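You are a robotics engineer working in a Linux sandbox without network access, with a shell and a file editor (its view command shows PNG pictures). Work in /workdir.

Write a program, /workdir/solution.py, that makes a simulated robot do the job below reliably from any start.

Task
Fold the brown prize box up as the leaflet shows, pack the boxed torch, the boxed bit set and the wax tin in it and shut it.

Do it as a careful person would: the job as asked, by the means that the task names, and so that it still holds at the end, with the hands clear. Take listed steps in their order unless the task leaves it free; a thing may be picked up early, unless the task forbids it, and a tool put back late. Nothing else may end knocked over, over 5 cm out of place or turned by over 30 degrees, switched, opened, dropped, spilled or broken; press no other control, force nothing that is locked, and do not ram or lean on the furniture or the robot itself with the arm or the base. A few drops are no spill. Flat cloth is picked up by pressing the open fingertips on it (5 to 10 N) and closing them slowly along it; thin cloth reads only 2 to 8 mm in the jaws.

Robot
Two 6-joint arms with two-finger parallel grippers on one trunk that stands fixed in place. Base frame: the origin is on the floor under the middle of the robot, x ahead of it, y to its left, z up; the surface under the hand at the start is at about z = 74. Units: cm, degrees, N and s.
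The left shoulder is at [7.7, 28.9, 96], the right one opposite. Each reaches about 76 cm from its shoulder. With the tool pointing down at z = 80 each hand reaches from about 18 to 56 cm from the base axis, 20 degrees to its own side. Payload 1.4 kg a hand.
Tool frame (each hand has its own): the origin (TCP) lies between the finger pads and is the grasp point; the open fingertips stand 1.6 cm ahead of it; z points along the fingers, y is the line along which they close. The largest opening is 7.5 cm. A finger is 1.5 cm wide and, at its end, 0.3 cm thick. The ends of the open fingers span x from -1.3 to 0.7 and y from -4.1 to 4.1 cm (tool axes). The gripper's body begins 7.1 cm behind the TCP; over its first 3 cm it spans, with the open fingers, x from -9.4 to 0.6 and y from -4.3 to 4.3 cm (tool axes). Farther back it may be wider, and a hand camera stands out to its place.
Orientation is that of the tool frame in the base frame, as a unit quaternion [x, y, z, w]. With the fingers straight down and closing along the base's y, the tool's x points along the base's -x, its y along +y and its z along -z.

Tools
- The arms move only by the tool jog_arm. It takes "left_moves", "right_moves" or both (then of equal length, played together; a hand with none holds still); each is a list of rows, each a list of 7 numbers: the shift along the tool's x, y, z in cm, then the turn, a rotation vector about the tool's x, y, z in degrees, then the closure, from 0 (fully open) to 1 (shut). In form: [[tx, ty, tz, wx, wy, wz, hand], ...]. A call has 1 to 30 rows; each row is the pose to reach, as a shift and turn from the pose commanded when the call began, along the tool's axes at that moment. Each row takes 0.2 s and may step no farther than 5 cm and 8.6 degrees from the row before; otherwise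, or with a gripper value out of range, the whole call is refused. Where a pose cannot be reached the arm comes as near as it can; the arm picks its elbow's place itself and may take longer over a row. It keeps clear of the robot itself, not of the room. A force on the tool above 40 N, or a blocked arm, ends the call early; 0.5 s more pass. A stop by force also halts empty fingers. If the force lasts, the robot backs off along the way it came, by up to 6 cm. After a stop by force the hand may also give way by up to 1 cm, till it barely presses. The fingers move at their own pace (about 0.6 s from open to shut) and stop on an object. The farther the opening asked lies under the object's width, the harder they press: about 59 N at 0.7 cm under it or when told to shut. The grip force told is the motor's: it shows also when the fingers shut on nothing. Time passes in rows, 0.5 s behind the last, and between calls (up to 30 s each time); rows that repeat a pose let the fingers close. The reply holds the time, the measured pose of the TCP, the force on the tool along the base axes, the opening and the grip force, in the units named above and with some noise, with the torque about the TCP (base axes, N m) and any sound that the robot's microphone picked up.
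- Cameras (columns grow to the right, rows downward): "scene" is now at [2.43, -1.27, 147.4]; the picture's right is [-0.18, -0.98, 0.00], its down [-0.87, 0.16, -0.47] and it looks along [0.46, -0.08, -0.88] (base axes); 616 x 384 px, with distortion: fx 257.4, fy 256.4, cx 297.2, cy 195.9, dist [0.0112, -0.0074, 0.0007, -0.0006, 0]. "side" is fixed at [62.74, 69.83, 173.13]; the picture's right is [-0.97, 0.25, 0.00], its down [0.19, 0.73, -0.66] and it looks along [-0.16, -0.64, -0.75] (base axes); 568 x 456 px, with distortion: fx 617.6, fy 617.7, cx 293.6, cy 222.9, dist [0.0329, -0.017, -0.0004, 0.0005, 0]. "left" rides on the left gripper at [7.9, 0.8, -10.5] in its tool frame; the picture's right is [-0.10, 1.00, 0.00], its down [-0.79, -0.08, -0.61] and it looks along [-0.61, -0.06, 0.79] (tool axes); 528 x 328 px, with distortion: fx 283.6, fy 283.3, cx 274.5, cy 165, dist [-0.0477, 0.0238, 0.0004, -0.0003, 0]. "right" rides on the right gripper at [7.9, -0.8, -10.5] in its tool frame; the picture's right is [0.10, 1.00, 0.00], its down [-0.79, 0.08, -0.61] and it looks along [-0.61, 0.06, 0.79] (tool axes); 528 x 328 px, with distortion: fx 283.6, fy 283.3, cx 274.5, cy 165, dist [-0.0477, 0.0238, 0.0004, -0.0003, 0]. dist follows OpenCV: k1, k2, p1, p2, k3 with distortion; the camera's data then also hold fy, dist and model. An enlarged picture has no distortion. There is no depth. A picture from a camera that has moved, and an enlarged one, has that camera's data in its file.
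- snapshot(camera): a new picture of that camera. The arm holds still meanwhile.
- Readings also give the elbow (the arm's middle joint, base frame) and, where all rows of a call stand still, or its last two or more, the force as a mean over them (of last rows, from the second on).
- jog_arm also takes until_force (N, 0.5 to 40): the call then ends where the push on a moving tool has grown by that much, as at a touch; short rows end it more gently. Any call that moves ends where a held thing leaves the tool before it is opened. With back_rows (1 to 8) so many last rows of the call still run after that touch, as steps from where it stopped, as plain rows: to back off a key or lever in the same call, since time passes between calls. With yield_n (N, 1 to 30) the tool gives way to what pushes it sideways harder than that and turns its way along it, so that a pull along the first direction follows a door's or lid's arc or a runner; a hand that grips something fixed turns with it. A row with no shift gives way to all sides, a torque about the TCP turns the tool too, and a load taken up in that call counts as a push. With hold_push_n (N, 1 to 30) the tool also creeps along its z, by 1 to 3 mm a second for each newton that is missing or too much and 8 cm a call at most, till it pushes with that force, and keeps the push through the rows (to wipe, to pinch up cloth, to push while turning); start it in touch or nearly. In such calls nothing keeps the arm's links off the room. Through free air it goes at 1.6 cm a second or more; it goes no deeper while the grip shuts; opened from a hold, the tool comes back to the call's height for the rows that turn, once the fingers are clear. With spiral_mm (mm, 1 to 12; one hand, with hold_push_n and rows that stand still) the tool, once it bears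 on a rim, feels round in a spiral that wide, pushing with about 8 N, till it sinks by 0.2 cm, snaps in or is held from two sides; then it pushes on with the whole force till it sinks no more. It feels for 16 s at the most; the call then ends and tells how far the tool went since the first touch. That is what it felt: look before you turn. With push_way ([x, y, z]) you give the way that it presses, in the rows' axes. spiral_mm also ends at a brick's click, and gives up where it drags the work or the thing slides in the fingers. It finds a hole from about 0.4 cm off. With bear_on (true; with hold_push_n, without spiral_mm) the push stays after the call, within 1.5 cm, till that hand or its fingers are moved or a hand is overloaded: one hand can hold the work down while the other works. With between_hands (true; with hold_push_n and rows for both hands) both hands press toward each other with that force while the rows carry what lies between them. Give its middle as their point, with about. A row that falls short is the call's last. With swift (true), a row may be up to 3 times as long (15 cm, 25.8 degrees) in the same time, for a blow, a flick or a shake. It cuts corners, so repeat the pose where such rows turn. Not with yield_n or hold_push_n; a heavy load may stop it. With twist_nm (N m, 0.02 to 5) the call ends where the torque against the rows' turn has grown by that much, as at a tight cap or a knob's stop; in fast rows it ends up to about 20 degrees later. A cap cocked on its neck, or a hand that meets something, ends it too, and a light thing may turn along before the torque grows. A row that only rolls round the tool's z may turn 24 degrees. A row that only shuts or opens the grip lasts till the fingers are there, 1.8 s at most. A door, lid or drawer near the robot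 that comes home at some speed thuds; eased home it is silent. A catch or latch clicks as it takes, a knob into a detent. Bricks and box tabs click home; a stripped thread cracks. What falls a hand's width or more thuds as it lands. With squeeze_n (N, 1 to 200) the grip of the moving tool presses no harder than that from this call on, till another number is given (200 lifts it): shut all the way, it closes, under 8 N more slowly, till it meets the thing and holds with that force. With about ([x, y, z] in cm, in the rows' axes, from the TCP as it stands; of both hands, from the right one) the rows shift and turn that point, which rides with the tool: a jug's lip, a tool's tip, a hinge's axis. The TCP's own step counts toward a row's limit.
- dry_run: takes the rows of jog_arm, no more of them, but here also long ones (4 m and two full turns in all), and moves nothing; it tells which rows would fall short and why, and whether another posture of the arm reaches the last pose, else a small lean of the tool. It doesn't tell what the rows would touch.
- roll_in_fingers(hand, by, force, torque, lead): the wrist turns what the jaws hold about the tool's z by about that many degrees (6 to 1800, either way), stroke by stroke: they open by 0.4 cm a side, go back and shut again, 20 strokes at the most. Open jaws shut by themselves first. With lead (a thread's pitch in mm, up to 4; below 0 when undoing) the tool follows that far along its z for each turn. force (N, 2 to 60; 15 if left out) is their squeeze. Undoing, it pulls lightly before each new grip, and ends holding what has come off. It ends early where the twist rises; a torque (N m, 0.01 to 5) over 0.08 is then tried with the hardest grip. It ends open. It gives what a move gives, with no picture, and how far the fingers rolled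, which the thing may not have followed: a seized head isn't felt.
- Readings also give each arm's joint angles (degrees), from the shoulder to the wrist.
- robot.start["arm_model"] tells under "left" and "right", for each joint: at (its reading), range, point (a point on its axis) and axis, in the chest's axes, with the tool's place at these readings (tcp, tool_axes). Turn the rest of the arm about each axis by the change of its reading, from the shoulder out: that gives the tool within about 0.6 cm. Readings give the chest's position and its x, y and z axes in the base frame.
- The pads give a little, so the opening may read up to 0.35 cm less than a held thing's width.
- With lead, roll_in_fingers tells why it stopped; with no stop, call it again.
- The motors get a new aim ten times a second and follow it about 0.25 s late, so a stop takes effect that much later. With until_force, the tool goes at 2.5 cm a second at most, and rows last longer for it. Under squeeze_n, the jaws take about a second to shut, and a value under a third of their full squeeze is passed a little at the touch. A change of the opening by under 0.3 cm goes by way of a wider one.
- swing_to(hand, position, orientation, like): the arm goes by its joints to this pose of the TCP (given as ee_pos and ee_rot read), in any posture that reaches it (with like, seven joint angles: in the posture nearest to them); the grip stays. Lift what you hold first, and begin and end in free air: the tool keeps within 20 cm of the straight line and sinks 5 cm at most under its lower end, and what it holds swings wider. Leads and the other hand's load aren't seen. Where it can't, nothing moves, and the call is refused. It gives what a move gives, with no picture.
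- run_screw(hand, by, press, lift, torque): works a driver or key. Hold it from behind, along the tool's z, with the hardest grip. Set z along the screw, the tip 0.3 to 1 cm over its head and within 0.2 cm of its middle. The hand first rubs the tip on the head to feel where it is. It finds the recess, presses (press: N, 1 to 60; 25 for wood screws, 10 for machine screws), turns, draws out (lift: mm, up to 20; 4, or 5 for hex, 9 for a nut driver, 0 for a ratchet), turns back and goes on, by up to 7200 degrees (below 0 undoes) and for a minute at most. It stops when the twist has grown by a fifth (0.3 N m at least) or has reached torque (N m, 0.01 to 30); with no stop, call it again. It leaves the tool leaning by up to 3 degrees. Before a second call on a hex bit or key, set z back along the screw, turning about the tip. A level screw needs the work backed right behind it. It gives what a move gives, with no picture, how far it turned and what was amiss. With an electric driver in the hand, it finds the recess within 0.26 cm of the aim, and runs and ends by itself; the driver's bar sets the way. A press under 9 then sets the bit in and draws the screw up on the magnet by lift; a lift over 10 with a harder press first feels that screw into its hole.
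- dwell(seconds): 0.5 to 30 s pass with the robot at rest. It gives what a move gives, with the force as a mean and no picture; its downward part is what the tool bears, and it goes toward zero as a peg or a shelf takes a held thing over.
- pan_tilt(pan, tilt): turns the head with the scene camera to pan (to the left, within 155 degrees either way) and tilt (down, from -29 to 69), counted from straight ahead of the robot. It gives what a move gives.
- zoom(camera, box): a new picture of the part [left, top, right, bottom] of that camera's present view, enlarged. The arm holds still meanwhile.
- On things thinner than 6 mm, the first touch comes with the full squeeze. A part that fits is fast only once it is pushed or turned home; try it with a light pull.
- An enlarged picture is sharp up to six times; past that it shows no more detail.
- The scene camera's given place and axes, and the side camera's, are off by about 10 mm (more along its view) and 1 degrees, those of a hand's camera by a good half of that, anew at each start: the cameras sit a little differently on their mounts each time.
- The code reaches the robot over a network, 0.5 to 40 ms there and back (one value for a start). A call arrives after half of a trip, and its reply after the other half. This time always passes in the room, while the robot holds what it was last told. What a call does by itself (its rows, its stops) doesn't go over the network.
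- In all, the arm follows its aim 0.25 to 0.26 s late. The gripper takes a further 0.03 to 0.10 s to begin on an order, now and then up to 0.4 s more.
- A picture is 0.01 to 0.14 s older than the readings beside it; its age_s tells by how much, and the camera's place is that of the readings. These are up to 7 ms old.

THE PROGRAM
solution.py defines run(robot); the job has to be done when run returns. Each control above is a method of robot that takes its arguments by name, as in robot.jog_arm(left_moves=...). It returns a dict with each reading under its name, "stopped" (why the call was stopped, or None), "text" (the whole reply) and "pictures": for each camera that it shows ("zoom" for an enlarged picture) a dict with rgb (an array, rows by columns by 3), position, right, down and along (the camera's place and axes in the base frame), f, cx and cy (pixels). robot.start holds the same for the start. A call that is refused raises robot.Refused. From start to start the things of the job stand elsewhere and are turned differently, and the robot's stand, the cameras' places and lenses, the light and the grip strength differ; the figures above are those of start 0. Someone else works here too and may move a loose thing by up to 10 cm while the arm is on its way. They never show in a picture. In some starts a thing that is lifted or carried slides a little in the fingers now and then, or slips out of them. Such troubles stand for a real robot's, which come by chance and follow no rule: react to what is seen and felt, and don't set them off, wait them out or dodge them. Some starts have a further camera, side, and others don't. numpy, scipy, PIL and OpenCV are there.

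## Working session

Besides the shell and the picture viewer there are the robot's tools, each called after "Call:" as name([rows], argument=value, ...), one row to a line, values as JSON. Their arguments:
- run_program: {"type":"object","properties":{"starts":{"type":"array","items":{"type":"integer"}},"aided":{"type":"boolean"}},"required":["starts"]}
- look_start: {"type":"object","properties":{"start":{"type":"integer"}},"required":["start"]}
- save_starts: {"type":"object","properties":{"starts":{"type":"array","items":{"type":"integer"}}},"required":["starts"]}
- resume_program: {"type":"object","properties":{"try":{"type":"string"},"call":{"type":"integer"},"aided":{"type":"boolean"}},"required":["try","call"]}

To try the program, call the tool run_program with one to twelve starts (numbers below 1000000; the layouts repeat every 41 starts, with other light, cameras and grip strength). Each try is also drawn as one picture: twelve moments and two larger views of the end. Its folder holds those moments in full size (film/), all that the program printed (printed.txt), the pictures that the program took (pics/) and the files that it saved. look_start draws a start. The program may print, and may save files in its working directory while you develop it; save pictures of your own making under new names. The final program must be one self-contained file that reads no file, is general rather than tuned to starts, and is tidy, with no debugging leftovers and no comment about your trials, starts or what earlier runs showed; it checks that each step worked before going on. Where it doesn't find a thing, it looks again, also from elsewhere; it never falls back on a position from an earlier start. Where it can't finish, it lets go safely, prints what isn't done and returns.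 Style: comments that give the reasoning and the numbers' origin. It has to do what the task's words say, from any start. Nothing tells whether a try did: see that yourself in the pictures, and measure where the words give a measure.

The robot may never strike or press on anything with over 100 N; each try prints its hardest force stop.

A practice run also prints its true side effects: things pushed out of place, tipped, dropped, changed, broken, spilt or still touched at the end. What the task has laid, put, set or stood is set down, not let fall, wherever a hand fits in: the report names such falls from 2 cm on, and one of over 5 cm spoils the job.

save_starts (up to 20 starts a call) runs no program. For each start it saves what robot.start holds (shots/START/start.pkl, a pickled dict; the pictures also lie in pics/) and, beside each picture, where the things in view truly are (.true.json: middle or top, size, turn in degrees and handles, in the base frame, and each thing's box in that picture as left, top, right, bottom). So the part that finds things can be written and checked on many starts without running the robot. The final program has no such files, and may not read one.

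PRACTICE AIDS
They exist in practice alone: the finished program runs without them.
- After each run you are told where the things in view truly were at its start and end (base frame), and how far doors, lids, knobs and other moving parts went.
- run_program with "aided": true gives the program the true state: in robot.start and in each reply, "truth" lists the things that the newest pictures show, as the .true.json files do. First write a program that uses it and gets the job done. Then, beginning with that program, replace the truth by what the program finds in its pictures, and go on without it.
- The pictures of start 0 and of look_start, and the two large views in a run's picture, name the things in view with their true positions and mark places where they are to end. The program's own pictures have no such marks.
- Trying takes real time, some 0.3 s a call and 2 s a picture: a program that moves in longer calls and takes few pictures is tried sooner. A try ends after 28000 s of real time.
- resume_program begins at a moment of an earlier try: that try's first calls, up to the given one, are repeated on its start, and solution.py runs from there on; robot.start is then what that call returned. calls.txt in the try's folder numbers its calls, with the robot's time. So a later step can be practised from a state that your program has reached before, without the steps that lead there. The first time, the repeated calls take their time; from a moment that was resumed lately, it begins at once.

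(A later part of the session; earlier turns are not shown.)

```bash
cd /workdir; cat src/40_rig.py; cat dev/harness.py
```

```text
# ------------------------------------------------------------------ moving

# Balls (x, y, z, radius) about the fingertips that cover a hand, measured on pictures:
# first both fingers, then camera, stalk, motor, plug and the plate that carries the fingers.
FINGER = [(0, -0.4, 0.4), (0, -1.5, 0.55), (-1.3, -1.5, 0.55), (0, -3, 0.6), (-1.4, -3, 0.6), (-2.8, -3, 0.6),
          (-0.3, -5, 0.9), (-2.5, -5, 0.8), (-4.8, -5, 0.7), (-0.6, -7.3, 1.3), (-4, -7.3, 1.2), (-8.3, -7.4, 1.2)]
FINGER_BALLS = 2 * len(FINGER)
HAND_BALLS = np.array(
    [(x, side * (radius - 0.25), z, radius) for side in (-1, 1) for x, z, radius in FINGER]
    + [(7.9, 0, -12.4, 2.1), (4.5, 0, -13, 1.0), (1.5, 0, -13.5, 1.0), (-4.4, 0, -12.5, 3.2), (-4.4, 0, -16, 3.2),
       (-8.3, 0, -12.3, 2.2)] + [(x, y, -9.5, 1.7) for x in (-0.6, -4.4, -8.2) for y in (-3.1, 0, 3.1)])
ARM_GAP = 2.0       # the robot, reckoning without the calibration, refuses to bring its arms nearer
ROW_LIMIT = V(4.9, 8.5)


def arm_balls(arm, q, opening):
    """Balls that cover hand, wrist and forearm."""
    joints, axis, tcp = arm.links(q + arm.errors[:6])
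    hand = HAND_BALLS[:, :3].copy()
    hand[:FINGER_BALLS, 1] += np.sign(hand[:FINGER_BALLS, 1]) * opening / 2
    centres = [(tcp @ TIP) @ hand, [joints[3], joints[3] + 4.5 * axis, joints[3] + 7 * axis],
               np.linspace(joints[2], joints[1], 7)]
    return np.c_[arm.stand(arm.errors) @ np.vstack(centres), np.r_[HAND_BALLS[:, 3], 3.4, 3.4, 4.8, [3.8] * 7]]


def stop(pose, opening=None, force=(0, 0, 0), at=None):
    """A place on a path: fingertip pose, opening, and the force to exert at the point `at`."""
    arm = np.zeros(3) if at is None else at - pose.p
    return pose, opening, np.r_[force, np.cross(arm, force)]


def jog_row(start, pose, opening):
    step = start.inv() @ pose
    return np.r_[step.p, to_rotvec(step.R), np.clip(1 - opening / FULL_OPENING, 0, 1)].tolist()


def in_step(paths):
    """The hands' paths row by row, the shorter one drawn out so that they end together."""
    count = max(len(path) for path in paths.values())
    return [{hand: path[k * len(path) // count] for hand, path in paths.items()} for k in range(count)]


class Rig:
    """The robot, moved and seen in true coordinates."""

    def __init__(self, robot):
        self.robot = robot
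        self.arms = {hand: Arm(hand, robot.start) for hand in HANDS}
        self.lenses = {name: View(picture, camera_pose(picture)) for name, picture in robot.start["pictures"].items()}
        self.head_fix = Pose()          # from the head camera's given pose to its true one
        self.heard = []

    def take(self, reply):
        for arm in self.arms.values():
            arm.read(reply)
        self.heard += re.findall(r"\w+", " ".join(re.findall(r"heard: (.*)", reply["text"])))

    def in_small_steps(self, rows):
        steps = [{hand: (self.arms[hand].commanded, None) for hand in rows[0]}]
        for row in rows:
            last = steps[-1]
            parts = int(np.max([last[hand][0].gap(row[hand][0]) / ROW_LIMIT for hand in row])) + 1
            steps += [{hand: (last[hand][0].toward(pose, share), opening) for hand, (pose, opening) in row.items()}
                      for share in np.arange(1, parts + 1) / parts]
        return steps[1:]

    def play(self, paths, carrying=False, **options):
        """Run joint paths {hand: [(joints, opening, push), ...]} together, a row each. Returns why
        the robot stopped or fell short, or None."""
        if min(joint_margin(q) for path in paths.values() for q, *_ in path) < 1.0:
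            raise Trouble("a pose is out of reach")
        rows = [{hand: (self.arms[hand].lead(q, push), opening) for hand, (q, opening, push) in aims.items()}
                for aims in in_step(paths)]
        # Card that only passes between the fingers, or the jolt with which a meant push begins,
        # is no reason to give a stroke up.
        harmless = [] if carrying else ["left the tool"] * 4
        harmless += ["passed its limit"] * any(push.any() for path in paths.values() for *_, push in path)
        while rows:
            rows, moves = self.in_small_steps(rows), {}
            for hand in rows[0]:
                arm = self.arms[hand]
                moves[hand + "_moves"] = [jog_row(arm.commanded, *row[hand]) for row in rows[:30]]
                arm.commanded, arm.asked_opening = rows[:30][-1][hand]
            reply = self.robot.jog_arm(**moves, **options)
            self.take(reply)
            why = reply["stopped"] or ("out of reach" if "out of reach" in reply["text"] else None)
            if not why:
                rows = rows[30:]
            elif excuse := next((words for words in harmless if words in why), None):
                harmless.remove(excuse)
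                still = {hand: (arm.commanded, arm.asked_opening) for hand, arm in self.arms.items()}
                rows = [{**still, **row} for row in rows[int(re.search(r"\d+", why + " 1")[0]) - 1:] or rows[-1:]]
                for arm in self.arms.values():          # a stop ends the push of both hands
                    arm.commanded, arm.lost = arm.read_pose, True
            else:
                for hand in HANDS if reply["stopped"] else paths:
                    self.arms[hand].resync()
                return why
        return None

    def dry_run(self, rows):
        """The hands that the robot would not let follow these rows of {hand: joints}."""
        moves = {}
        for hand in rows[0]:
            arm = self.arms[hand]
            moves[hand + "_moves"] = [jog_row(arm.commanded, arm.nominal_pose(row[hand]), 4) for row in rows]
        text = self.robot.dry_run(**moves)["text"]
        return [hand for hand in HANDS if hand + " hand would fall short" in text]

    def line(self, hand, stops, speed=10):
        """A joint path along straight lines through fingertip poses, at `speed` cm/s.
        Bare poses will do as stops."""
        arm = self.arms[hand]
        here, opening, push, path = arm.target, arm.asked_opening, arm.push, []
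        for place in stops:
            there, wanted, load = stop(place) if isinstance(place, Pose) else place
            wanted = opening if wanted is None else wanted
            distance, angle = here.gap(there)
            distance = max(distance, abs(wanted - opening) / 2)
            rows = int(max(distance / min(0.2 * speed, 3), angle / min(6, 1.5 * speed),
                           abs(load - push)[:3].max() / 3.6)) + 1
            for share in np.arange(1, rows + 1) / rows:
                path.append((arm.joints_for(here.toward(there, share)), opening + share * (wanted - opening),
                             push + share * (load - push)))
            here, opening, push = there, wanted, load
        return path

    def through(self, hand, postures, opening):
        """A path through these joint angles on which all joints turn evenly, easing in and out."""
        arm, path = self.arms[hand], []
        for start, end in zip([arm.aim] + postures, postures):
            poses = [arm.nominal_pose(q) for q in np.linspace(start, end, 5)]
            distance, angle = np.max([a.gap(b) for a, b in zip(poses, poses[1:])], 0) * 4
            rows = int(max(distance / 4.2, angle / 7.2)) + 1
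            for share in np.minimum((np.arange(rows + 1) + 0.4) / rows, 1):
                path.append((start + share * (end - start), opening, np.zeros(6)))
        return path

    def arc(self, hand, there, opening=None):
        arm = self.arms[hand]
        return self.through(hand, [arm.joints_for(there)], arm.asked_opening if opening is None else opening)

    def run(self, paths, **options):
        why = self.play(paths, **options)
        if why:
            raise Trouble("a move was stopped (%s)" % why)

    def go(self, hand, *stops, speed=10, **options):
        self.run({hand: self.line(hand, stops, speed)}, **options)

    def realign(self, hand):
        """A stop shifts the pose that the robot counts rows from by an untold amount.
        A move to a pose given outright makes it known again."""
        arm = self.arms[hand]
        if arm.lost:
            with suppress(self.robot.Refused):
                self.take(self.robot.swing_to(hand=hand, position=arm.commanded.p.tolist(),
                                              orientation=Rotation.from_matrix(arm.commanded.R).as_quat().tolist()))
                arm.trim, arm.lost = np.zeros(6), False

    def wait(self, seconds):
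        self.take(self.robot.dwell(seconds=seconds))

    def settle(self, *hands, tolerance=0.1):
        """Trim the command until the hands, in free air, are where they should be."""
        for _ in range(3):
            off = [self.arms[hand] for hand in hands
                   if self.arms[hand].tip.gap(self.arms[hand].target)[0] > tolerance]
            if not off:
                return
            for arm in off:
                miss = arm.aim - arm.link_angles
                overshot = (miss * arm.heading < 0) & (abs(miss) > 0.12)
                arm.heading = np.where(overshot, np.sign(miss), arm.heading)
                arm.trim = np.clip(arm.trim + np.where(overshot, 0, miss), -1, 1)
            self.play({arm.name: [(arm.aim, arm.asked_opening, arm.push)] for arm in off})

    def hand_view(self, hand):
        arm = self.arms[hand]
        picture = self.robot.snapshot(camera=hand)["pictures"][hand]
        return View(picture, arm.true_camera(arm.link_angles, arm.errors))

    def head_view(self, points=None, margin=3):
        """The head camera's whole picture, or the part with these points and a margin, enlarged."""
        if points is None:
            picture = self.robot.snapshot(camera="scene")["pictures"]["scene"]
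            self.lenses["scene"] = View(picture, camera_pose(picture))
        else:
            lens = self.lenses["scene"]
            pose, size = self.head_fix @ lens.pose, V(*lens.rgb.shape[1::-1])
            uv = lens.project(points, pose)
            extent = np.ptp(uv, axis=0) + 2 * margin * lens.focal / (pose.inv() @ points)[:, 2].mean()
            half = size / 2 * np.clip((extent / size).max(), 1 / 6, 1)
            centre = np.clip((uv.min(0) + uv.max(0)) / 2, half, size - half)
            picture = self.robot.zoom(camera="scene", box=np.r_[centre - half, centre + half].tolist())["pictures"]["zoom"]
        return View(picture, self.head_fix @ camera_pose(picture))

# ================================================================== development harness
import pickle, glob, os, traceback, time as _time
np.set_printoptions(precision=2, suppress=True, linewidth=170)
class Spy:
    def __init__(s, robot):
        s._r=robot; s.start=robot.start; s.Refused=robot.Refused; s.n=0; s.t=robot.start.get('time',0); s.truth={}; s.fresh=[]; s.note(robot.start)
    def note(s,r):
        s.t=r.get('time',s.t); s.last=r
        if r.get('truth'):
            s.fresh=r['truth']
            if not hasattr(s,'rich') or sum(t['name'].endswith(('side','front wall','back wall')) for t in s.fresh)>1: s.rich=s.fresh
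            for t in r['truth']: s.truth[t['name']]=t
    def __getattr__(s,name):
        f=getattr(s._r,name)
        def call(**k):
            r=f(**k); s.n+=1; s.note(r)
            if name in('jog_arm','dwell','swing_to'):
                for l in r['text'].split('\n'):
                    if not l.startswith(('time','left_','right_','chest','head pan','left joints allow','right joints allow','stops so far')): print(f'  >>[{s.n}]',l[:150])
            return r
        return call
def short(n): return ''.join(w[0] for w in n[16:].split()).upper()
def angles(spy):
    return ' '.join(f"{short(t['name'])}={t['now']:.0f}" for t in sorted(spy.fresh,key=lambda t:t['name']) if 'now' in t and abs(t['now'])>0.5 and t['name'].startswith('brown'))+' '+' '.join(f"box{t['centre']} {t['yaw']} {t['tilt']}" for t in spy.fresh if t['name']=='brown prize box')
def enc(o):
    if isinstance(o,View): return ('__obj__','View',enc({k:(v if k!='rgb' else v.shape) for k,v in vars(o).items() if k in('rgb','pose','focal','centre','dist','cast')}))
    if type(o).__module__==Pose.__module__ and hasattr(o,'__dict__'): return ('__obj__',type(o).__name__,enc(vars(o)))
    if isinstance(o,dict): return {k:enc(v) for k,v in o.items()}
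    if isinstance(o,list): return [enc(v) for v in o]
    if type(o) is tuple: return tuple(enc(v) for v in o)
    if isinstance(o,np.ndarray): return o.copy()
    return o
def dec(o):
    if type(o) is tuple and len(o)==3 and isinstance(o[0],str) and o[0]=='__obj__':
        x=object.__new__(globals()[o[1]]); x.__dict__.update(dec(o[2]))
        if o[1]=='View' and type(x.rgb) is tuple: x.rgb=np.zeros(x.rgb,np.uint8)
        return x
    if isinstance(o,dict): return {k:dec(v) for k,v in o.items()}
    if isinstance(o,list): return [dec(v) for v in o]
    if type(o) is tuple: return tuple(dec(v) for v in o)
    return o
STATES={}
def keep(job):
    r=job.robot; STATES[r.n]=dict(n=r.n,t=r.t,truth=dict(r.truth),key=[*job.arms['left'].read_pose.p,*job.arms['right'].read_pose.p],state=enc({k:v for k,v in vars(job).items() if k not in('robot','shots')}))
def mark(job,name):
    keep(job); print(f'== {name}: call {job.robot.n} t {job.robot.t}')
def load_state(cls,robot,d):
    if isinstance(d,str): d=pickle.load(open(d,'rb'))
    job=object.__new__(cls); job.__dict__.update(dec(d['state'])); job.robot=robot; robot.n=d['n']; robot.truth={**d['truth'],**robot.truth}
    if 'mock' in vars(robot._r):
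        for h,a in job.arms.items(): robot._r.put(h,a.commanded.p,a.commanded.R)
    return job
def state_of(run,n):
    return pickle.load(open(glob.glob(f'/workdir/runs/{run:03d}_*/states.pkl')[0],'rb'))[n]
def resume(cls,robot):
    """find the logged state that matches robot.start"""
    if 'mock' in vars(robot._r): return load_state(cls,robot,state_of(*robot._r.at))
    key=V(*robot.start['left_ee_pos'],*robot.start['right_ee_pos'])
    for f in sorted(glob.glob('/workdir/runs/*/index.pkl'))[::-1]:
        hits=[n for n,t,k in pickle.load(open(f,'rb')) if abs(t-robot.start['time'])<0.06 and abs(key-k).max()<0.15]
        if hits:
            print('resumed',f.split('/')[-2],hits[-1]); return load_state(cls,robot,pickle.load(open(f.replace('index','states'),'rb'))[hits[-1]])
    raise Exception('no state')
def run(robot):
    robot=Spy(robot); t0=_time.time()
    try: script(robot)
    finally:
        pickle.dump(STATES,open('states.pkl','wb')); pickle.dump([(n,d['t'],d['key']) for n,d in STATES.items()],open('index.pkl','wb'))
        print(f'end call {robot.n} t {robot.t} cpu {_time.process_time():.0f}')
def peek(job,tag,at=(0,0,2),w=40,cam='side'):
    if cam in HANDS: job.hand_view(cam)
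    elif cam in job.lenses:
        L=job.lenses[cam]; P=job.card.pose@V(*at); c=L.project(P); size=V(*L.rgb.shape[1::-1]); h=size/size[0]*w/2*L.focal[0]/(L.pose.inv()@P)[2]
        c=np.clip(c,h,size-h); im=job.robot.zoom(camera=cam,box=[float(v) for v in (*(c-h),*(c+h))])["pictures"]["zoom"]["rgb"]; cv2.imwrite(f"peek_{job.robot.n:04d}.png",cv2.putText(im[...,::-1].copy(),str(job.robot.n),(4,22),0,0.8,(0,255,255),2))
    B=job.card.pose.inv(); keep(job)
    print(f'[{job.robot.n}]',tag,*[f"{h[0]}{(B@a.tip).p.round(1)}e{(B.R@(a.tip.p-a.target.p)).round(1)}o{a.opening:.1f}F{(B.R@a.felt).round().astype(int)}" for h,a in job.arms.items() if abs(a.aim-a.parked).max()>3 and (a.push[2]>-15 or a.opening>0.3)],brief(true_card(job.robot.truth.values()),job.card))
def true_box(job):
    t=job.robot.truth['brown prize box']; return on_table(*t['centre'][:2],t['yaw']-180)
def now(job,n): return job.robot.truth['brown prize box '+n]['now']
TN=lambda n:'brown prize box '+n.replace('near','right').replace('far','left').replace('wing','lid wing')
def true_card(things,old=None):
    T={t['name']:t for t in things}; ang=dict(old.angles) if old else {}
    ang.update({n:T[TN(n)]['now'] for n in PANELS if TN(n) in T})
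    c=Card(Pose(),ang); src=[];dst=[]
    for n,p in PANELS.items():
        k='brown prize box' if n=='floor' else TN(n)
        if k in T and (n in('floor','near side','far side','front wall','back wall') or TN(p.parent) in T and n in('lid','near front ear','far front ear','near back ear','far back ear')): src.append((c.frame[n]@((p.low+p.high)/2))[:2]); dst.append(T[k]['centre'][:2])
    src=np.array(src);dst=np.array(dst); a=src-src.mean(0);b=dst-dst.mean(0)
    yaw=atan2((a[:,0]*b[:,1]-a[:,1]*b[:,0]).sum(),(a*b).sum()); p=dst.mean(0)-RZ(yaw)[:2,:2]@src.mean(0)
    return Card(on_table(*p,yaw),ang)
def brief(c,old=None): return f"({c.pose.p[0]:.1f},{c.pose.p[1]:.1f},{c.pose.yaw:.1f}) "+' '.join(f"{''.join(w[0] for w in n.split()) if 'wing' not in n else n[0]+'W'}={a:.0f}" for n,a in c.angles.items() if abs(a-(old.angles[n] if old else 0))>1.5)
VIEWS=[]
class Logged:
    def take(s,r):
        super().take(r); keep(s)
    @property
    def mock(s): return 'mock' in vars(s.robot._r)
    def log_view(s,v,cam):
        if not s.mock:
            keep(s); pickle.dump(dict(n=s.robot.n,cam=cam,rgb=v.rgb,focal=v.focal,centre=v.centre,dist=v.dist,p=v.pose.p,R=v.pose.R,fresh=s.robot.fresh),open(f'view_{s.robot.n:04d}.pkl','wb'))
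        return v
    def head_view(s,*a,**k): return s.log_view(super().head_view(*a,**k),'scene')
    def hand_view(s,h): return s.log_view(super().hand_view(h),h)
    def peek(s,at=(0,0,3),w=36,cam='side'):
        if not s.mock: peek(s,'',at,w,cam)
    def note(s,tag,hand,*names):
        a=s.arms[hand]; print(f"{tag}:"+','.join(f"{s.robot.truth[TN(n)]['now']:.0f}" if TN(n) in s.robot.truth else '' for n in dict.fromkeys(names))+(f"/{a.opening:.1f}" if a.push[2]<-15 else 'e%.1f,%.1f'%tuple((s.card.crease[names[0]].R.T@(a.tip.p-a.target.p))[::2])),end=' ')
    def noted(s,best):
        B=s.card.pose.inv(); print('<%.2f'%best[0],*[f"{k.hand[0]}{(B@k.stops[1][0].p)[:2].round().astype(int)}z{(-10*B.R@k.stops[1][0].R[:,2])[:2].round().astype(int)}" for k in best[1:]],end='> ')
class Aided(Logged):
    def observe(s,*names):
        if s.mock:
            s.rest(*HANDS); s.card=s.card.bent({n:min(s.card.angles[n]+30,88) for n in names}); return
        for h,a in s.arms.items():
            if abs(a.aim-a.parked).max()>3 and getattr(s,'hand_pics',0): s.hand_view(h); break
        s.rest(*HANDS); s.head_view(s.card.corners); old=s.card
        c=Card(true_card(s.robot.rich,s.card).pose,true_card(s.robot.truth.values(),s.card).angles); s.card=Card(s.fix@c.pose,c.angles); true_items(s); print(f'[{s.robot.n} {s.robot.t:.0f}s]',brief(s.card,old)); keep(s)
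def true_items(job):
    for it in job.items:
        t=job.robot.truth.get(it.name)
        if t: it.pose=job.fix@Pose(t['centre'],RZ(t['yaw']))
def upgrade(job):
    job.card=Card(job.box); job.backdrop=job.box@Pose((15.7,0,0)); job.fix=job.box@true_card(job.robot.truth.values()).pose.inv()
    job.items=[i.at(None) for i in ITEMS]; true_items(job)
    for a in job.arms.values(): a.push=np.zeros(6); a.parked=V(a.side*25,-20,112,70,0,0)
FAKE={'roll the front wall':{n:90 for n in('front wall','wall top','inner wall','near side','far side','near front ear','far front ear')},'crease the inner wall':{'front wall':24,'inner wall':50},
 'lift the lid':{'back wall':22,'lid':1},'raise the back wall':{'back wall':52,'lid':8},'shut the lid':{'back wall':90,'lid':90}}
def drive(job,until=(),most={}):
    while True:
        step=job.next_step()
        if not step: print('DONE'); return
        what,do=step
        if what in until or job.tries[what]>=most.get(what.split()[0],{'lift':2,'bend':3,'scoop':2}.get(what.split()[0],1)): print('HALT',what); return
        print(what.replace(' the',''),end=' ')
        try: do(job.tries[what])
        except Trouble as e: print('TROUBLE',str(e)[:90]); job.peek(); job.let_go()
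        job.tries[what]+=1
        if job.mock:
            n=what.split(' the ')[1]; job.card=job.card.bent(FAKE.get(what,{n:min(job.card.angles[n]+(10 if 'lift' in what and 'side' in what else 45),78 if 'ear' in n or 'side' in n else 95)} if n in PANELS else {})); print()
        job.observe()

def tight(job):
    L=job.lenses['side']; uv=L.project(job.card.corners); size=V(*L.rgb.shape[1::-1])
    return [float(v) for v in (*np.clip(uv.min(0)-8,0,size),*np.clip(uv.max(0)+8,0,size))]
```

```bash
cd /workdir; cat src/10_geom.py src/20_arm.py; cat dev/mock0.py dev/feas.py
```

```text
import re
from collections import Counter
from contextlib import suppress
from itertools import product

import cv2
import numpy as np
from scipy.optimize import least_squares
from scipy.spatial.distance import cdist
from scipy.spatial.transform import Rotation

TABLE = 74.0                    # height of the table top, from the robot's description
HANDS = ("left", "right")


def other(hand):
    return HANDS[hand == "left"]


class Trouble(Exception):
    """A step did not work; the text says which."""


# ------------------------------------------------------------------ geometry

def V(*numbers):
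    return np.array(numbers, float)


def unit(v):
    return v / (np.linalg.norm(v, axis=-1, keepdims=True) + 1e-12)


def sin(degrees):
    return np.sin(np.radians(degrees))


def cos(degrees):
    return np.cos(np.radians(degrees))


def atan2(y, x):
    return np.degrees(np.arctan2(y, x))


def wrap(degrees, period=360):
    return (degrees + period / 2) % period - period / 2


def RX(a):
    c, s = cos(a), sin(a)
    return np.array([[1, 0, 0], [0, c, -s], [0, s, c]])


def RY(a):
    c, s = cos(a), sin(a)
    return np.array([[c, 0, s], [0, 1, 0], [-s, 0, c]])


def RZ(a):
    c, s = cos(a), sin(a)
    return np.array([[c, -s, 0], [s, c, 0], [0, 0, 1]])


def to_rotvec(R):
    return np.degrees(Rotation.from_matrix(R).as_rotvec())


def from_rotvec(w):
    return cv2.Rodrigues(np.radians(w))[0]


class Pose:
    """A rigid placement; `a @ b` chains poses and `a @ points` carries points over."""

    def __init__(self, p=(0, 0, 0), R=np.eye(3)):
        self.p, self.R = np.array(p, float), R

    def __matmul__(self, other):
        if isinstance(other, Pose):
            return Pose(self.p + self.R @ other.p, self.R @ other.R)
        return self.p + np.asarray(other, float) @ self.R.T

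    def inv(self):
        return Pose(-self.R.T @ self.p, self.R.T)

    def shifted(self, by):
        return Pose(self.p + by, self.R)

    def nudged(self, x):
        """Shifted by x[:3] and turned about its own origin by the rotation vector x[3:]."""
        return Pose(self.p + x[:3], from_rotvec(x[3:6]) @ self.R)

    def toward(self, other, share):
        return self.nudged(share * np.r_[other.p - self.p, to_rotvec(other.R @ self.R.T)])

    def gap(self, other):
        """Distance and angle to another pose."""
        return np.linalg.norm(other.p - self.p), np.linalg.norm(to_rotvec(other.R @ self.R.T))

    @property
    def yaw(self):
        return atan2(self.R[1, 0], self.R[0, 0])


def on_table(x, y, yaw):
    return Pose((x, y, TABLE), RZ(yaw))


def tool(facing, lean=0, toward=0):
    """Axes of a hand that points down, with its camera side facing the bearing `facing`
    and its body leant over by `lean` toward the bearing `toward`."""
    return RZ(toward) @ RY(lean) @ RZ(facing - toward) @ np.diag([1.0, -1, -1])


def jacobian(function, x, step=1e-3):
    value = function(x)
    return value, np.array([(function(x + step * e) - value) / step for e in np.eye(len(x))]).T


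def robust_fit(residuals, x, rounds=2):
    """Minimise Cauchy-weighted residuals plus |x|^2. Both are counted in standard
    deviations, so x = 0 is the prior guess. Returns x and its covariance."""
    for _ in range(rounds):
        r, J = jacobian(residuals, x)
        step = np.zeros(len(x))
        for _ in range(6):
            weighted = J.T / (1 + (r + J @ step) ** 2)
            information = weighted @ J + np.eye(len(x))
            step = -np.linalg.solve(information, weighted @ r + x)
        x = x + step
    return x, np.linalg.inv(information)


# ------------------------------------------------------------------ the arms
# Link lengths and joint ranges are those of robot.start["arm_model"]. Joints are counted
# here as: base turn, shoulder, elbow, wrist pitch, wrist yaw, roll.

UPPER_ARM, FOREARM, WRIST_LINK = 26.4, V(24.5, 0, 6.0), 7.4
WRIST_TO_TCP = V(4.4, 0, 16.63)
FOREARM_BEND = atan2(FOREARM[2], FOREARM[0])
TOOL_AXES = np.array([[0, 0, 1.0], [0, 1, 0], [-1, 0, 0]])
# The elbow is kept 8 degrees short of straight, where the arm has no defined posture.
JOINT_RANGE = np.array([[-140, 140], [-88, 118], [FOREARM_BEND + 8, 175], [-88, 88], [-88, 88], [-118, 118]])
# All planning is for the point between the fingertips: 1.6 cm ahead, less what they give.
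TIP = Pose((0, 0, 1.45))
FULL_OPENING = 7.5
# Friction leaves each joint this far behind its command, and gear play leaves each link
# this far behind its reading (degrees, measured in free air).
LAG = V(0.2, 0.8, 0.5, 0.5, 0.55, 0.45)
PLAY = V(0.16, 0.05, 0.02, 0.03, 0.05, 0.04)
# Torque per degree that a joint is held off its command (N m, from pressing on the table).
STIFFNESS = np.radians([80, 80, 80, 10, 10, 10])
# Spread of what the calibration finds: joint zeros, shift and tilt of the arm's foot,
# shift and turn of the camera on the hand, and errors of the two long links.
ARM_SPREAD = np.r_[1, 1, 1, 4, 3, 3, 2, 1, 0.5, 0.5, 1.5, [0.5] * 3, [0.4] * 3, 0.15, 0.15]


def joint_margin(q):
    return min((q - JOINT_RANGE[:, 0]).min(), (JOINT_RANGE[:, 1] - q).min())


def in_range(q):
    return np.clip(q, JOINT_RANGE[:, 0] + 2, JOINT_RANGE[:, 1] - 2)


class Arm:
    """One arm's kinematics, both as the robot reckons them and as they truly are."""

    lost = False            # a stop has left the commanded pose uncertain

    def __init__(self, name, reply):
        self.name = name
        self.side = 1 if name == "left" else -1
        self.foot = V(6, 30 * self.side, 96)
        self.parked = V(self.side * 25, -20, 112, 70, 0, 0)       # out of the head camera's way
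        self.errors = np.zeros(len(ARM_SPREAD))
        self.heading = np.zeros(6)          # the way each joint last moved, -1 to 1
        self.read(reply)
        self.resync()
        self.asked_opening = self.opening
        self.mount = self.read_pose.inv() @ camera_pose(reply["pictures"][name])

    def read(self, reply):
        turn = Rotation.from_quat(reply[self.name + "_ee_rot"]).as_matrix()
        self.read_pose = Pose(reply[self.name + "_ee_pos"], turn)
        self.q = self.nominal_joints(self.read_pose)
        self.opening = reply[self.name + "_opening"]
        self.force = V(*reply[self.name + "_force"])

    def resync(self):
        """After a stop the robot takes the measured pose as the commanded one."""
        self.commanded, self.aim, self.lost = self.read_pose, self.q.copy(), True
        self.trim, self.push = np.zeros(6), np.zeros(6)

    def links(self, q, stretch=(0, 0)):
        """Shoulder, elbow, wrist joint and wrist centre, the wrist's yaw axis, and the TCP."""
        R = RZ(q[0])
        shoulder = self.foot + 2 * R[:, 0]
        R = R @ RY(q[1])
        elbow = shoulder + (UPPER_ARM + stretch[0]) * R[:, 2]
        R = R @ RY(q[2] - 90)
        wrist = elbow + R @ FOREARM + stretch[1] * R[:, 0]
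        R = R @ RY(q[3])
        centre, axis = wrist + WRIST_LINK * R[:, 0], R[:, 2]
        R = R @ RZ(q[4]) @ RX(q[5]) @ TOOL_AXES
        return np.array([shoulder, elbow, wrist, centre]), axis, Pose(centre + R @ WRIST_TO_TCP, R)

    def nominal_pose(self, q):
        return self.links(q)[2]

    def nominal_joints(self, tcp):
        w = tcp @ -WRIST_TO_TCP - self.foot
        turn = atan2(w[1], w[0])
        M = RZ(-turn) @ tcp.R @ TOOL_AXES.T
        pitch = atan2(-M[2, 0], M[0, 0])
        out = np.hypot(w[0], w[1]) - 2 - WRIST_LINK * cos(pitch)
        up = w[2] + WRIST_LINK * sin(pitch)
        fore = np.linalg.norm(FOREARM)
        bend = np.degrees(np.arccos(np.clip(
            (out ** 2 + up ** 2 - UPPER_ARM ** 2 - fore ** 2) / (2 * UPPER_ARM * fore), -1, 1)))
        shoulder = atan2(out, up) - atan2(fore * sin(bend), UPPER_ARM + fore * cos(bend))
        elbow = bend + FOREARM_BEND
        return V(turn, shoulder, elbow, pitch - shoulder - elbow + 90,
                 atan2(M[1, 0], np.hypot(M[1, 1], M[1, 2])), atan2(-M[1, 2], M[1, 1]))

    def stand(self, errors):
        """From the frame in which the robot reckons this arm to the true one."""
        tilt = from_rotvec(V(errors[9], errors[10], 0))
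        return Pose(self.foot + errors[6:9] - tilt @ self.foot, tilt)

    @staticmethod
    def sag(q):
        """How far the hand's weight bends the joints beyond their readings (fitted to pictures)."""
        pitch = q[1] + q[2] + q[3] - 90
        on_pitch = cos(pitch) * (0.95 + 0.53 * cos(q[4])) + 0.08 * sin(pitch)      # N m
        on_yaw = -0.53 * sin(pitch) * sin(q[4])
        return V(0, 0, -0.008 * (q[2] - 85), 0.28 * on_pitch + 0.17 * np.tanh(10 * on_pitch),
                 0.12 * np.tanh(10 * on_yaw), 0)

    def true_tcp(self, q, errors):
        return self.stand(errors) @ self.links(q + errors[:6] + self.sag(q), errors[17:])[2]

    def true_camera(self, q, errors):
        return self.true_tcp(q, errors) @ self.mount.nudged(errors[11:17])

    def tip_at(self, q):
        return self.true_tcp(q, self.errors) @ TIP

    def joints_for(self, tip):
        """Joint angles that put the fingertips truly at this pose."""
        tcp = self.stand(self.errors).inv() @ tip @ TIP.inv()
        q = self.nominal_joints(tcp)
        q = self.nominal_joints(tcp.shifted(self.links(q)[2].p - self.links(q, self.errors[17:])[2].p))
        return q - self.errors[:6] - self.sag(q - self.errors[:6])

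    @property
    def link_angles(self):
        return self.q - PLAY * self.heading

    @property
    def tip(self):
        return self.tip_at(self.link_angles)

    @property
    def target(self):
        return self.tip_at(self.aim)

    def levers(self, q):
        """Joint torques (N m) per unit of force (N) and of torque (N cm) at the fingertips."""
        joints, yaw_axis, tcp = self.links(q + self.errors[:6])
        across = RZ(q[0])[:, 1]
        axes = np.array([V(0, 0, 1), across, across, across, yaw_axis, tcp.R[:, 2]])
        origins = np.vstack([self.foot, joints, joints[3]])
        return np.c_[np.cross(axes, tcp @ TIP.p - origins), axes] / 100

    @property
    def felt(self):
        """The force that the fingertips exert, from how far the joints are held off their command.
        The soft wrist tells its sideways part to about half a newton."""
        held_off = self.nominal_joints(self.commanded) - self.q
        return np.linalg.lstsq(self.levers(self.q)[:, :3] / (STIFFNESS * LAG)[:, None], held_off / LAG, rcond=None)[0]

    def strain(self, q, push):
        """How far the command must lie beyond q for this push. It is kept within 12 cm and
        19 degrees, since much more makes the robot take the arm for blocked."""
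        if not push.any():
            return push
        strain = self.levers(q) @ push / STIFFNESS
        return strain / max(1, *(self.nominal_pose(q).gap(self.nominal_pose(q + strain)) / V(12, 19)))

    def lead(self, q, push):
        """Take q as the next aim and return the pose to command for it, with friction allowed
        for and so that the fingertips exert `push` (force and torque) there."""
        self.heading = np.clip(self.heading + (q - self.aim) / 0.1, -1, 1)
        self.aim, self.push = q, push
        return self.nominal_pose(q + (LAG + PLAY) * self.heading + self.trim + self.strain(q, push))

import sys,pickle,json,glob,runpy,numpy as np,os
sys.path.insert(0,'/workdir/dev')
from kin import *
class Mock:
    class Refused(Exception): pass
    def __init__(s,n):
        s.start=pickle.load(open(f'/workdir/shots/{n}/start.pkl','rb')); T={}
        for f in glob.glob(f'/workdir/shots/{n}/pics/*.true.json'):
            for t in json.load(open(f))['things']: T[t['name']]=t
        s.start['truth']=list(T.values()); s.r=dict(s.start); s.mock=True; s.t=0;s.n=0
    def reply(s,**k): s.n+=1; return dict(s.r,time=s.t,**k)
    def put(s,h,p,R):
        q=ik(1 if h=='left' else -1,p,R); assert margin(q)>0,(h,p,q)
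        s.r[h+'_ee_pos']=list(p); s.r[h+'_ee_rot']=list(Rot.from_matrix(R).as_quat())
    def swing_to(s,hand,position,orientation,**k): s.put(hand,V(*position),Rot.from_quat(orientation).as_matrix()); s.t+=2; return s.reply()
    def jog_arm(s,**k):
        for h in('left','right'):
            rows=k.get(h+'_moves')
            if rows:
                p=V(*s.r[h+'_ee_pos']);R=Rot.from_quat(s.r[h+'_ee_rot']).as_matrix(); last=np.zeros(7); n=len(rows)
                for r in np.array(rows):
                    assert np.linalg.norm(r[:3]-last[:3])<=5 and np.linalg.norm(rotvec(from_rotvec(r[3:6]).T@from_rotvec(last[3:6])))<=8.6,(r,last)
                    s.put(h,p+R@r[:3],R@from_rotvec(r[3:6])); last=r
                s.r[h+'_opening']=7.5*(1-r[6])
        s.t+=0.5+0.2*n
        return s.reply()
    def dry_run(s,**k):
        assert all(len(v)<=30 for v in k.values()); return s.reply(text='every row is in reach')
    def zoom(s,camera,box): return s.reply(pictures={'zoom':s.start['pictures'][camera]})
    def __getattr__(s,n): return lambda **k:s.reply()
m=Mock(sys.argv[1]); m.at=tuple(map(int,sys.argv[2:4])); os.chdir('/workdir/tmp'); runpy.run_path('/workdir/solution.py')['run'](m); print('mock ok',m.t,m.n)
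import sys;sys.path.insert(0,'/workdir/dev')
from off import *
import time
class Stop(Exception): pass
class J(Packer):
    def noted(s,b): s.best=b; raise Stop
    def dry_run(s,rows): return []
j=load('010_start16/ck_cal.pkl',cls=J); upgrade(j)
for a in j.arms.values(): a.errors*=0
def score(f):
    try: f()
    except Stop: return '%s%3d'%(j.best[1].hand[0],round(j.best[0]*10))
    except Trouble as e: return '  --' if 'no hand' in str(e) else '  xx'
def steps(x,y,yaw,far=4):
    j.card=Card(on_table(x,y,yaw)); j.backdrop=j.card.pose@Pose((12.7+far,0,0)); out=[]
    for it,p in zip(j.items,((52,24,-20),(42,24,50),(33,24,0))): it.pose=Pose((p[0],p[1],74+it.size[2]/2),RZ(p[2]))
    def do(f,**ang):
        t=time.time(); out.append(score(f)); T.append(time.time()-t); j.card=j.card.bent({k.replace('_',' '):v for k,v in ang.items()})
    for s in SIDES: do(lambda:(setattr(j,'card',j.card.bent({s+' side':20})),j.clamp_stroke(s+' side',142)),**{s+' side':77})
    for s in SIDES: do(lambda:j.ear_stroke(s+' front ear',135),**{s+' front ear':78})
    do(j.crease_stroke,front_wall=46,inner_wall=45)
    do(j.front_stroke,front_wall=90,wall_top=90,inner_wall=90,near_side=90,far_side=90,near_front_ear=90,far_front_ear=90)
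    for s in SIDES: do(lambda:j.ear_stroke(s+' back ear',135),**{s+' back ear':78})
    for n in('near wing','far wing','lid flap'): do(lambda:(setattr(j,'card',j.card.bent({n:20})),j.clamp_stroke(n,150 if 'flap' in n else 135)),**{n:78})
    do(j.lid_lift,back_wall=22,lid=1); do(j.back_stroke,back_wall=52,lid=8)
    for it in j.items:
        do(lambda:j.pack_stroke(it))
        if out[-1][0]!=' ': it.pose=j.best[1].detail[0]
    spots=np.array([j.card.pose.inv()@(it.pose@V(0,0,it.size[2]/2)) for it in j.items if j.is_packed(it)] or [V(0,3,0.3)])
    do(lambda:j.shut_stroke(spots))
    print('%3d %3d %3d '%(x,y,yaw),' '.join(out),flush=True)
if __name__=='__main__':
    print('               ns   fs  nfe  ffe  pre roll  nbe  fbe   nW   fW flap lift back  tor  bit  tin shut')
    for a in sys.argv[1:]:
        T=[]; steps(*map(float,a.split(',')))
    print(np.round(T,1))
```

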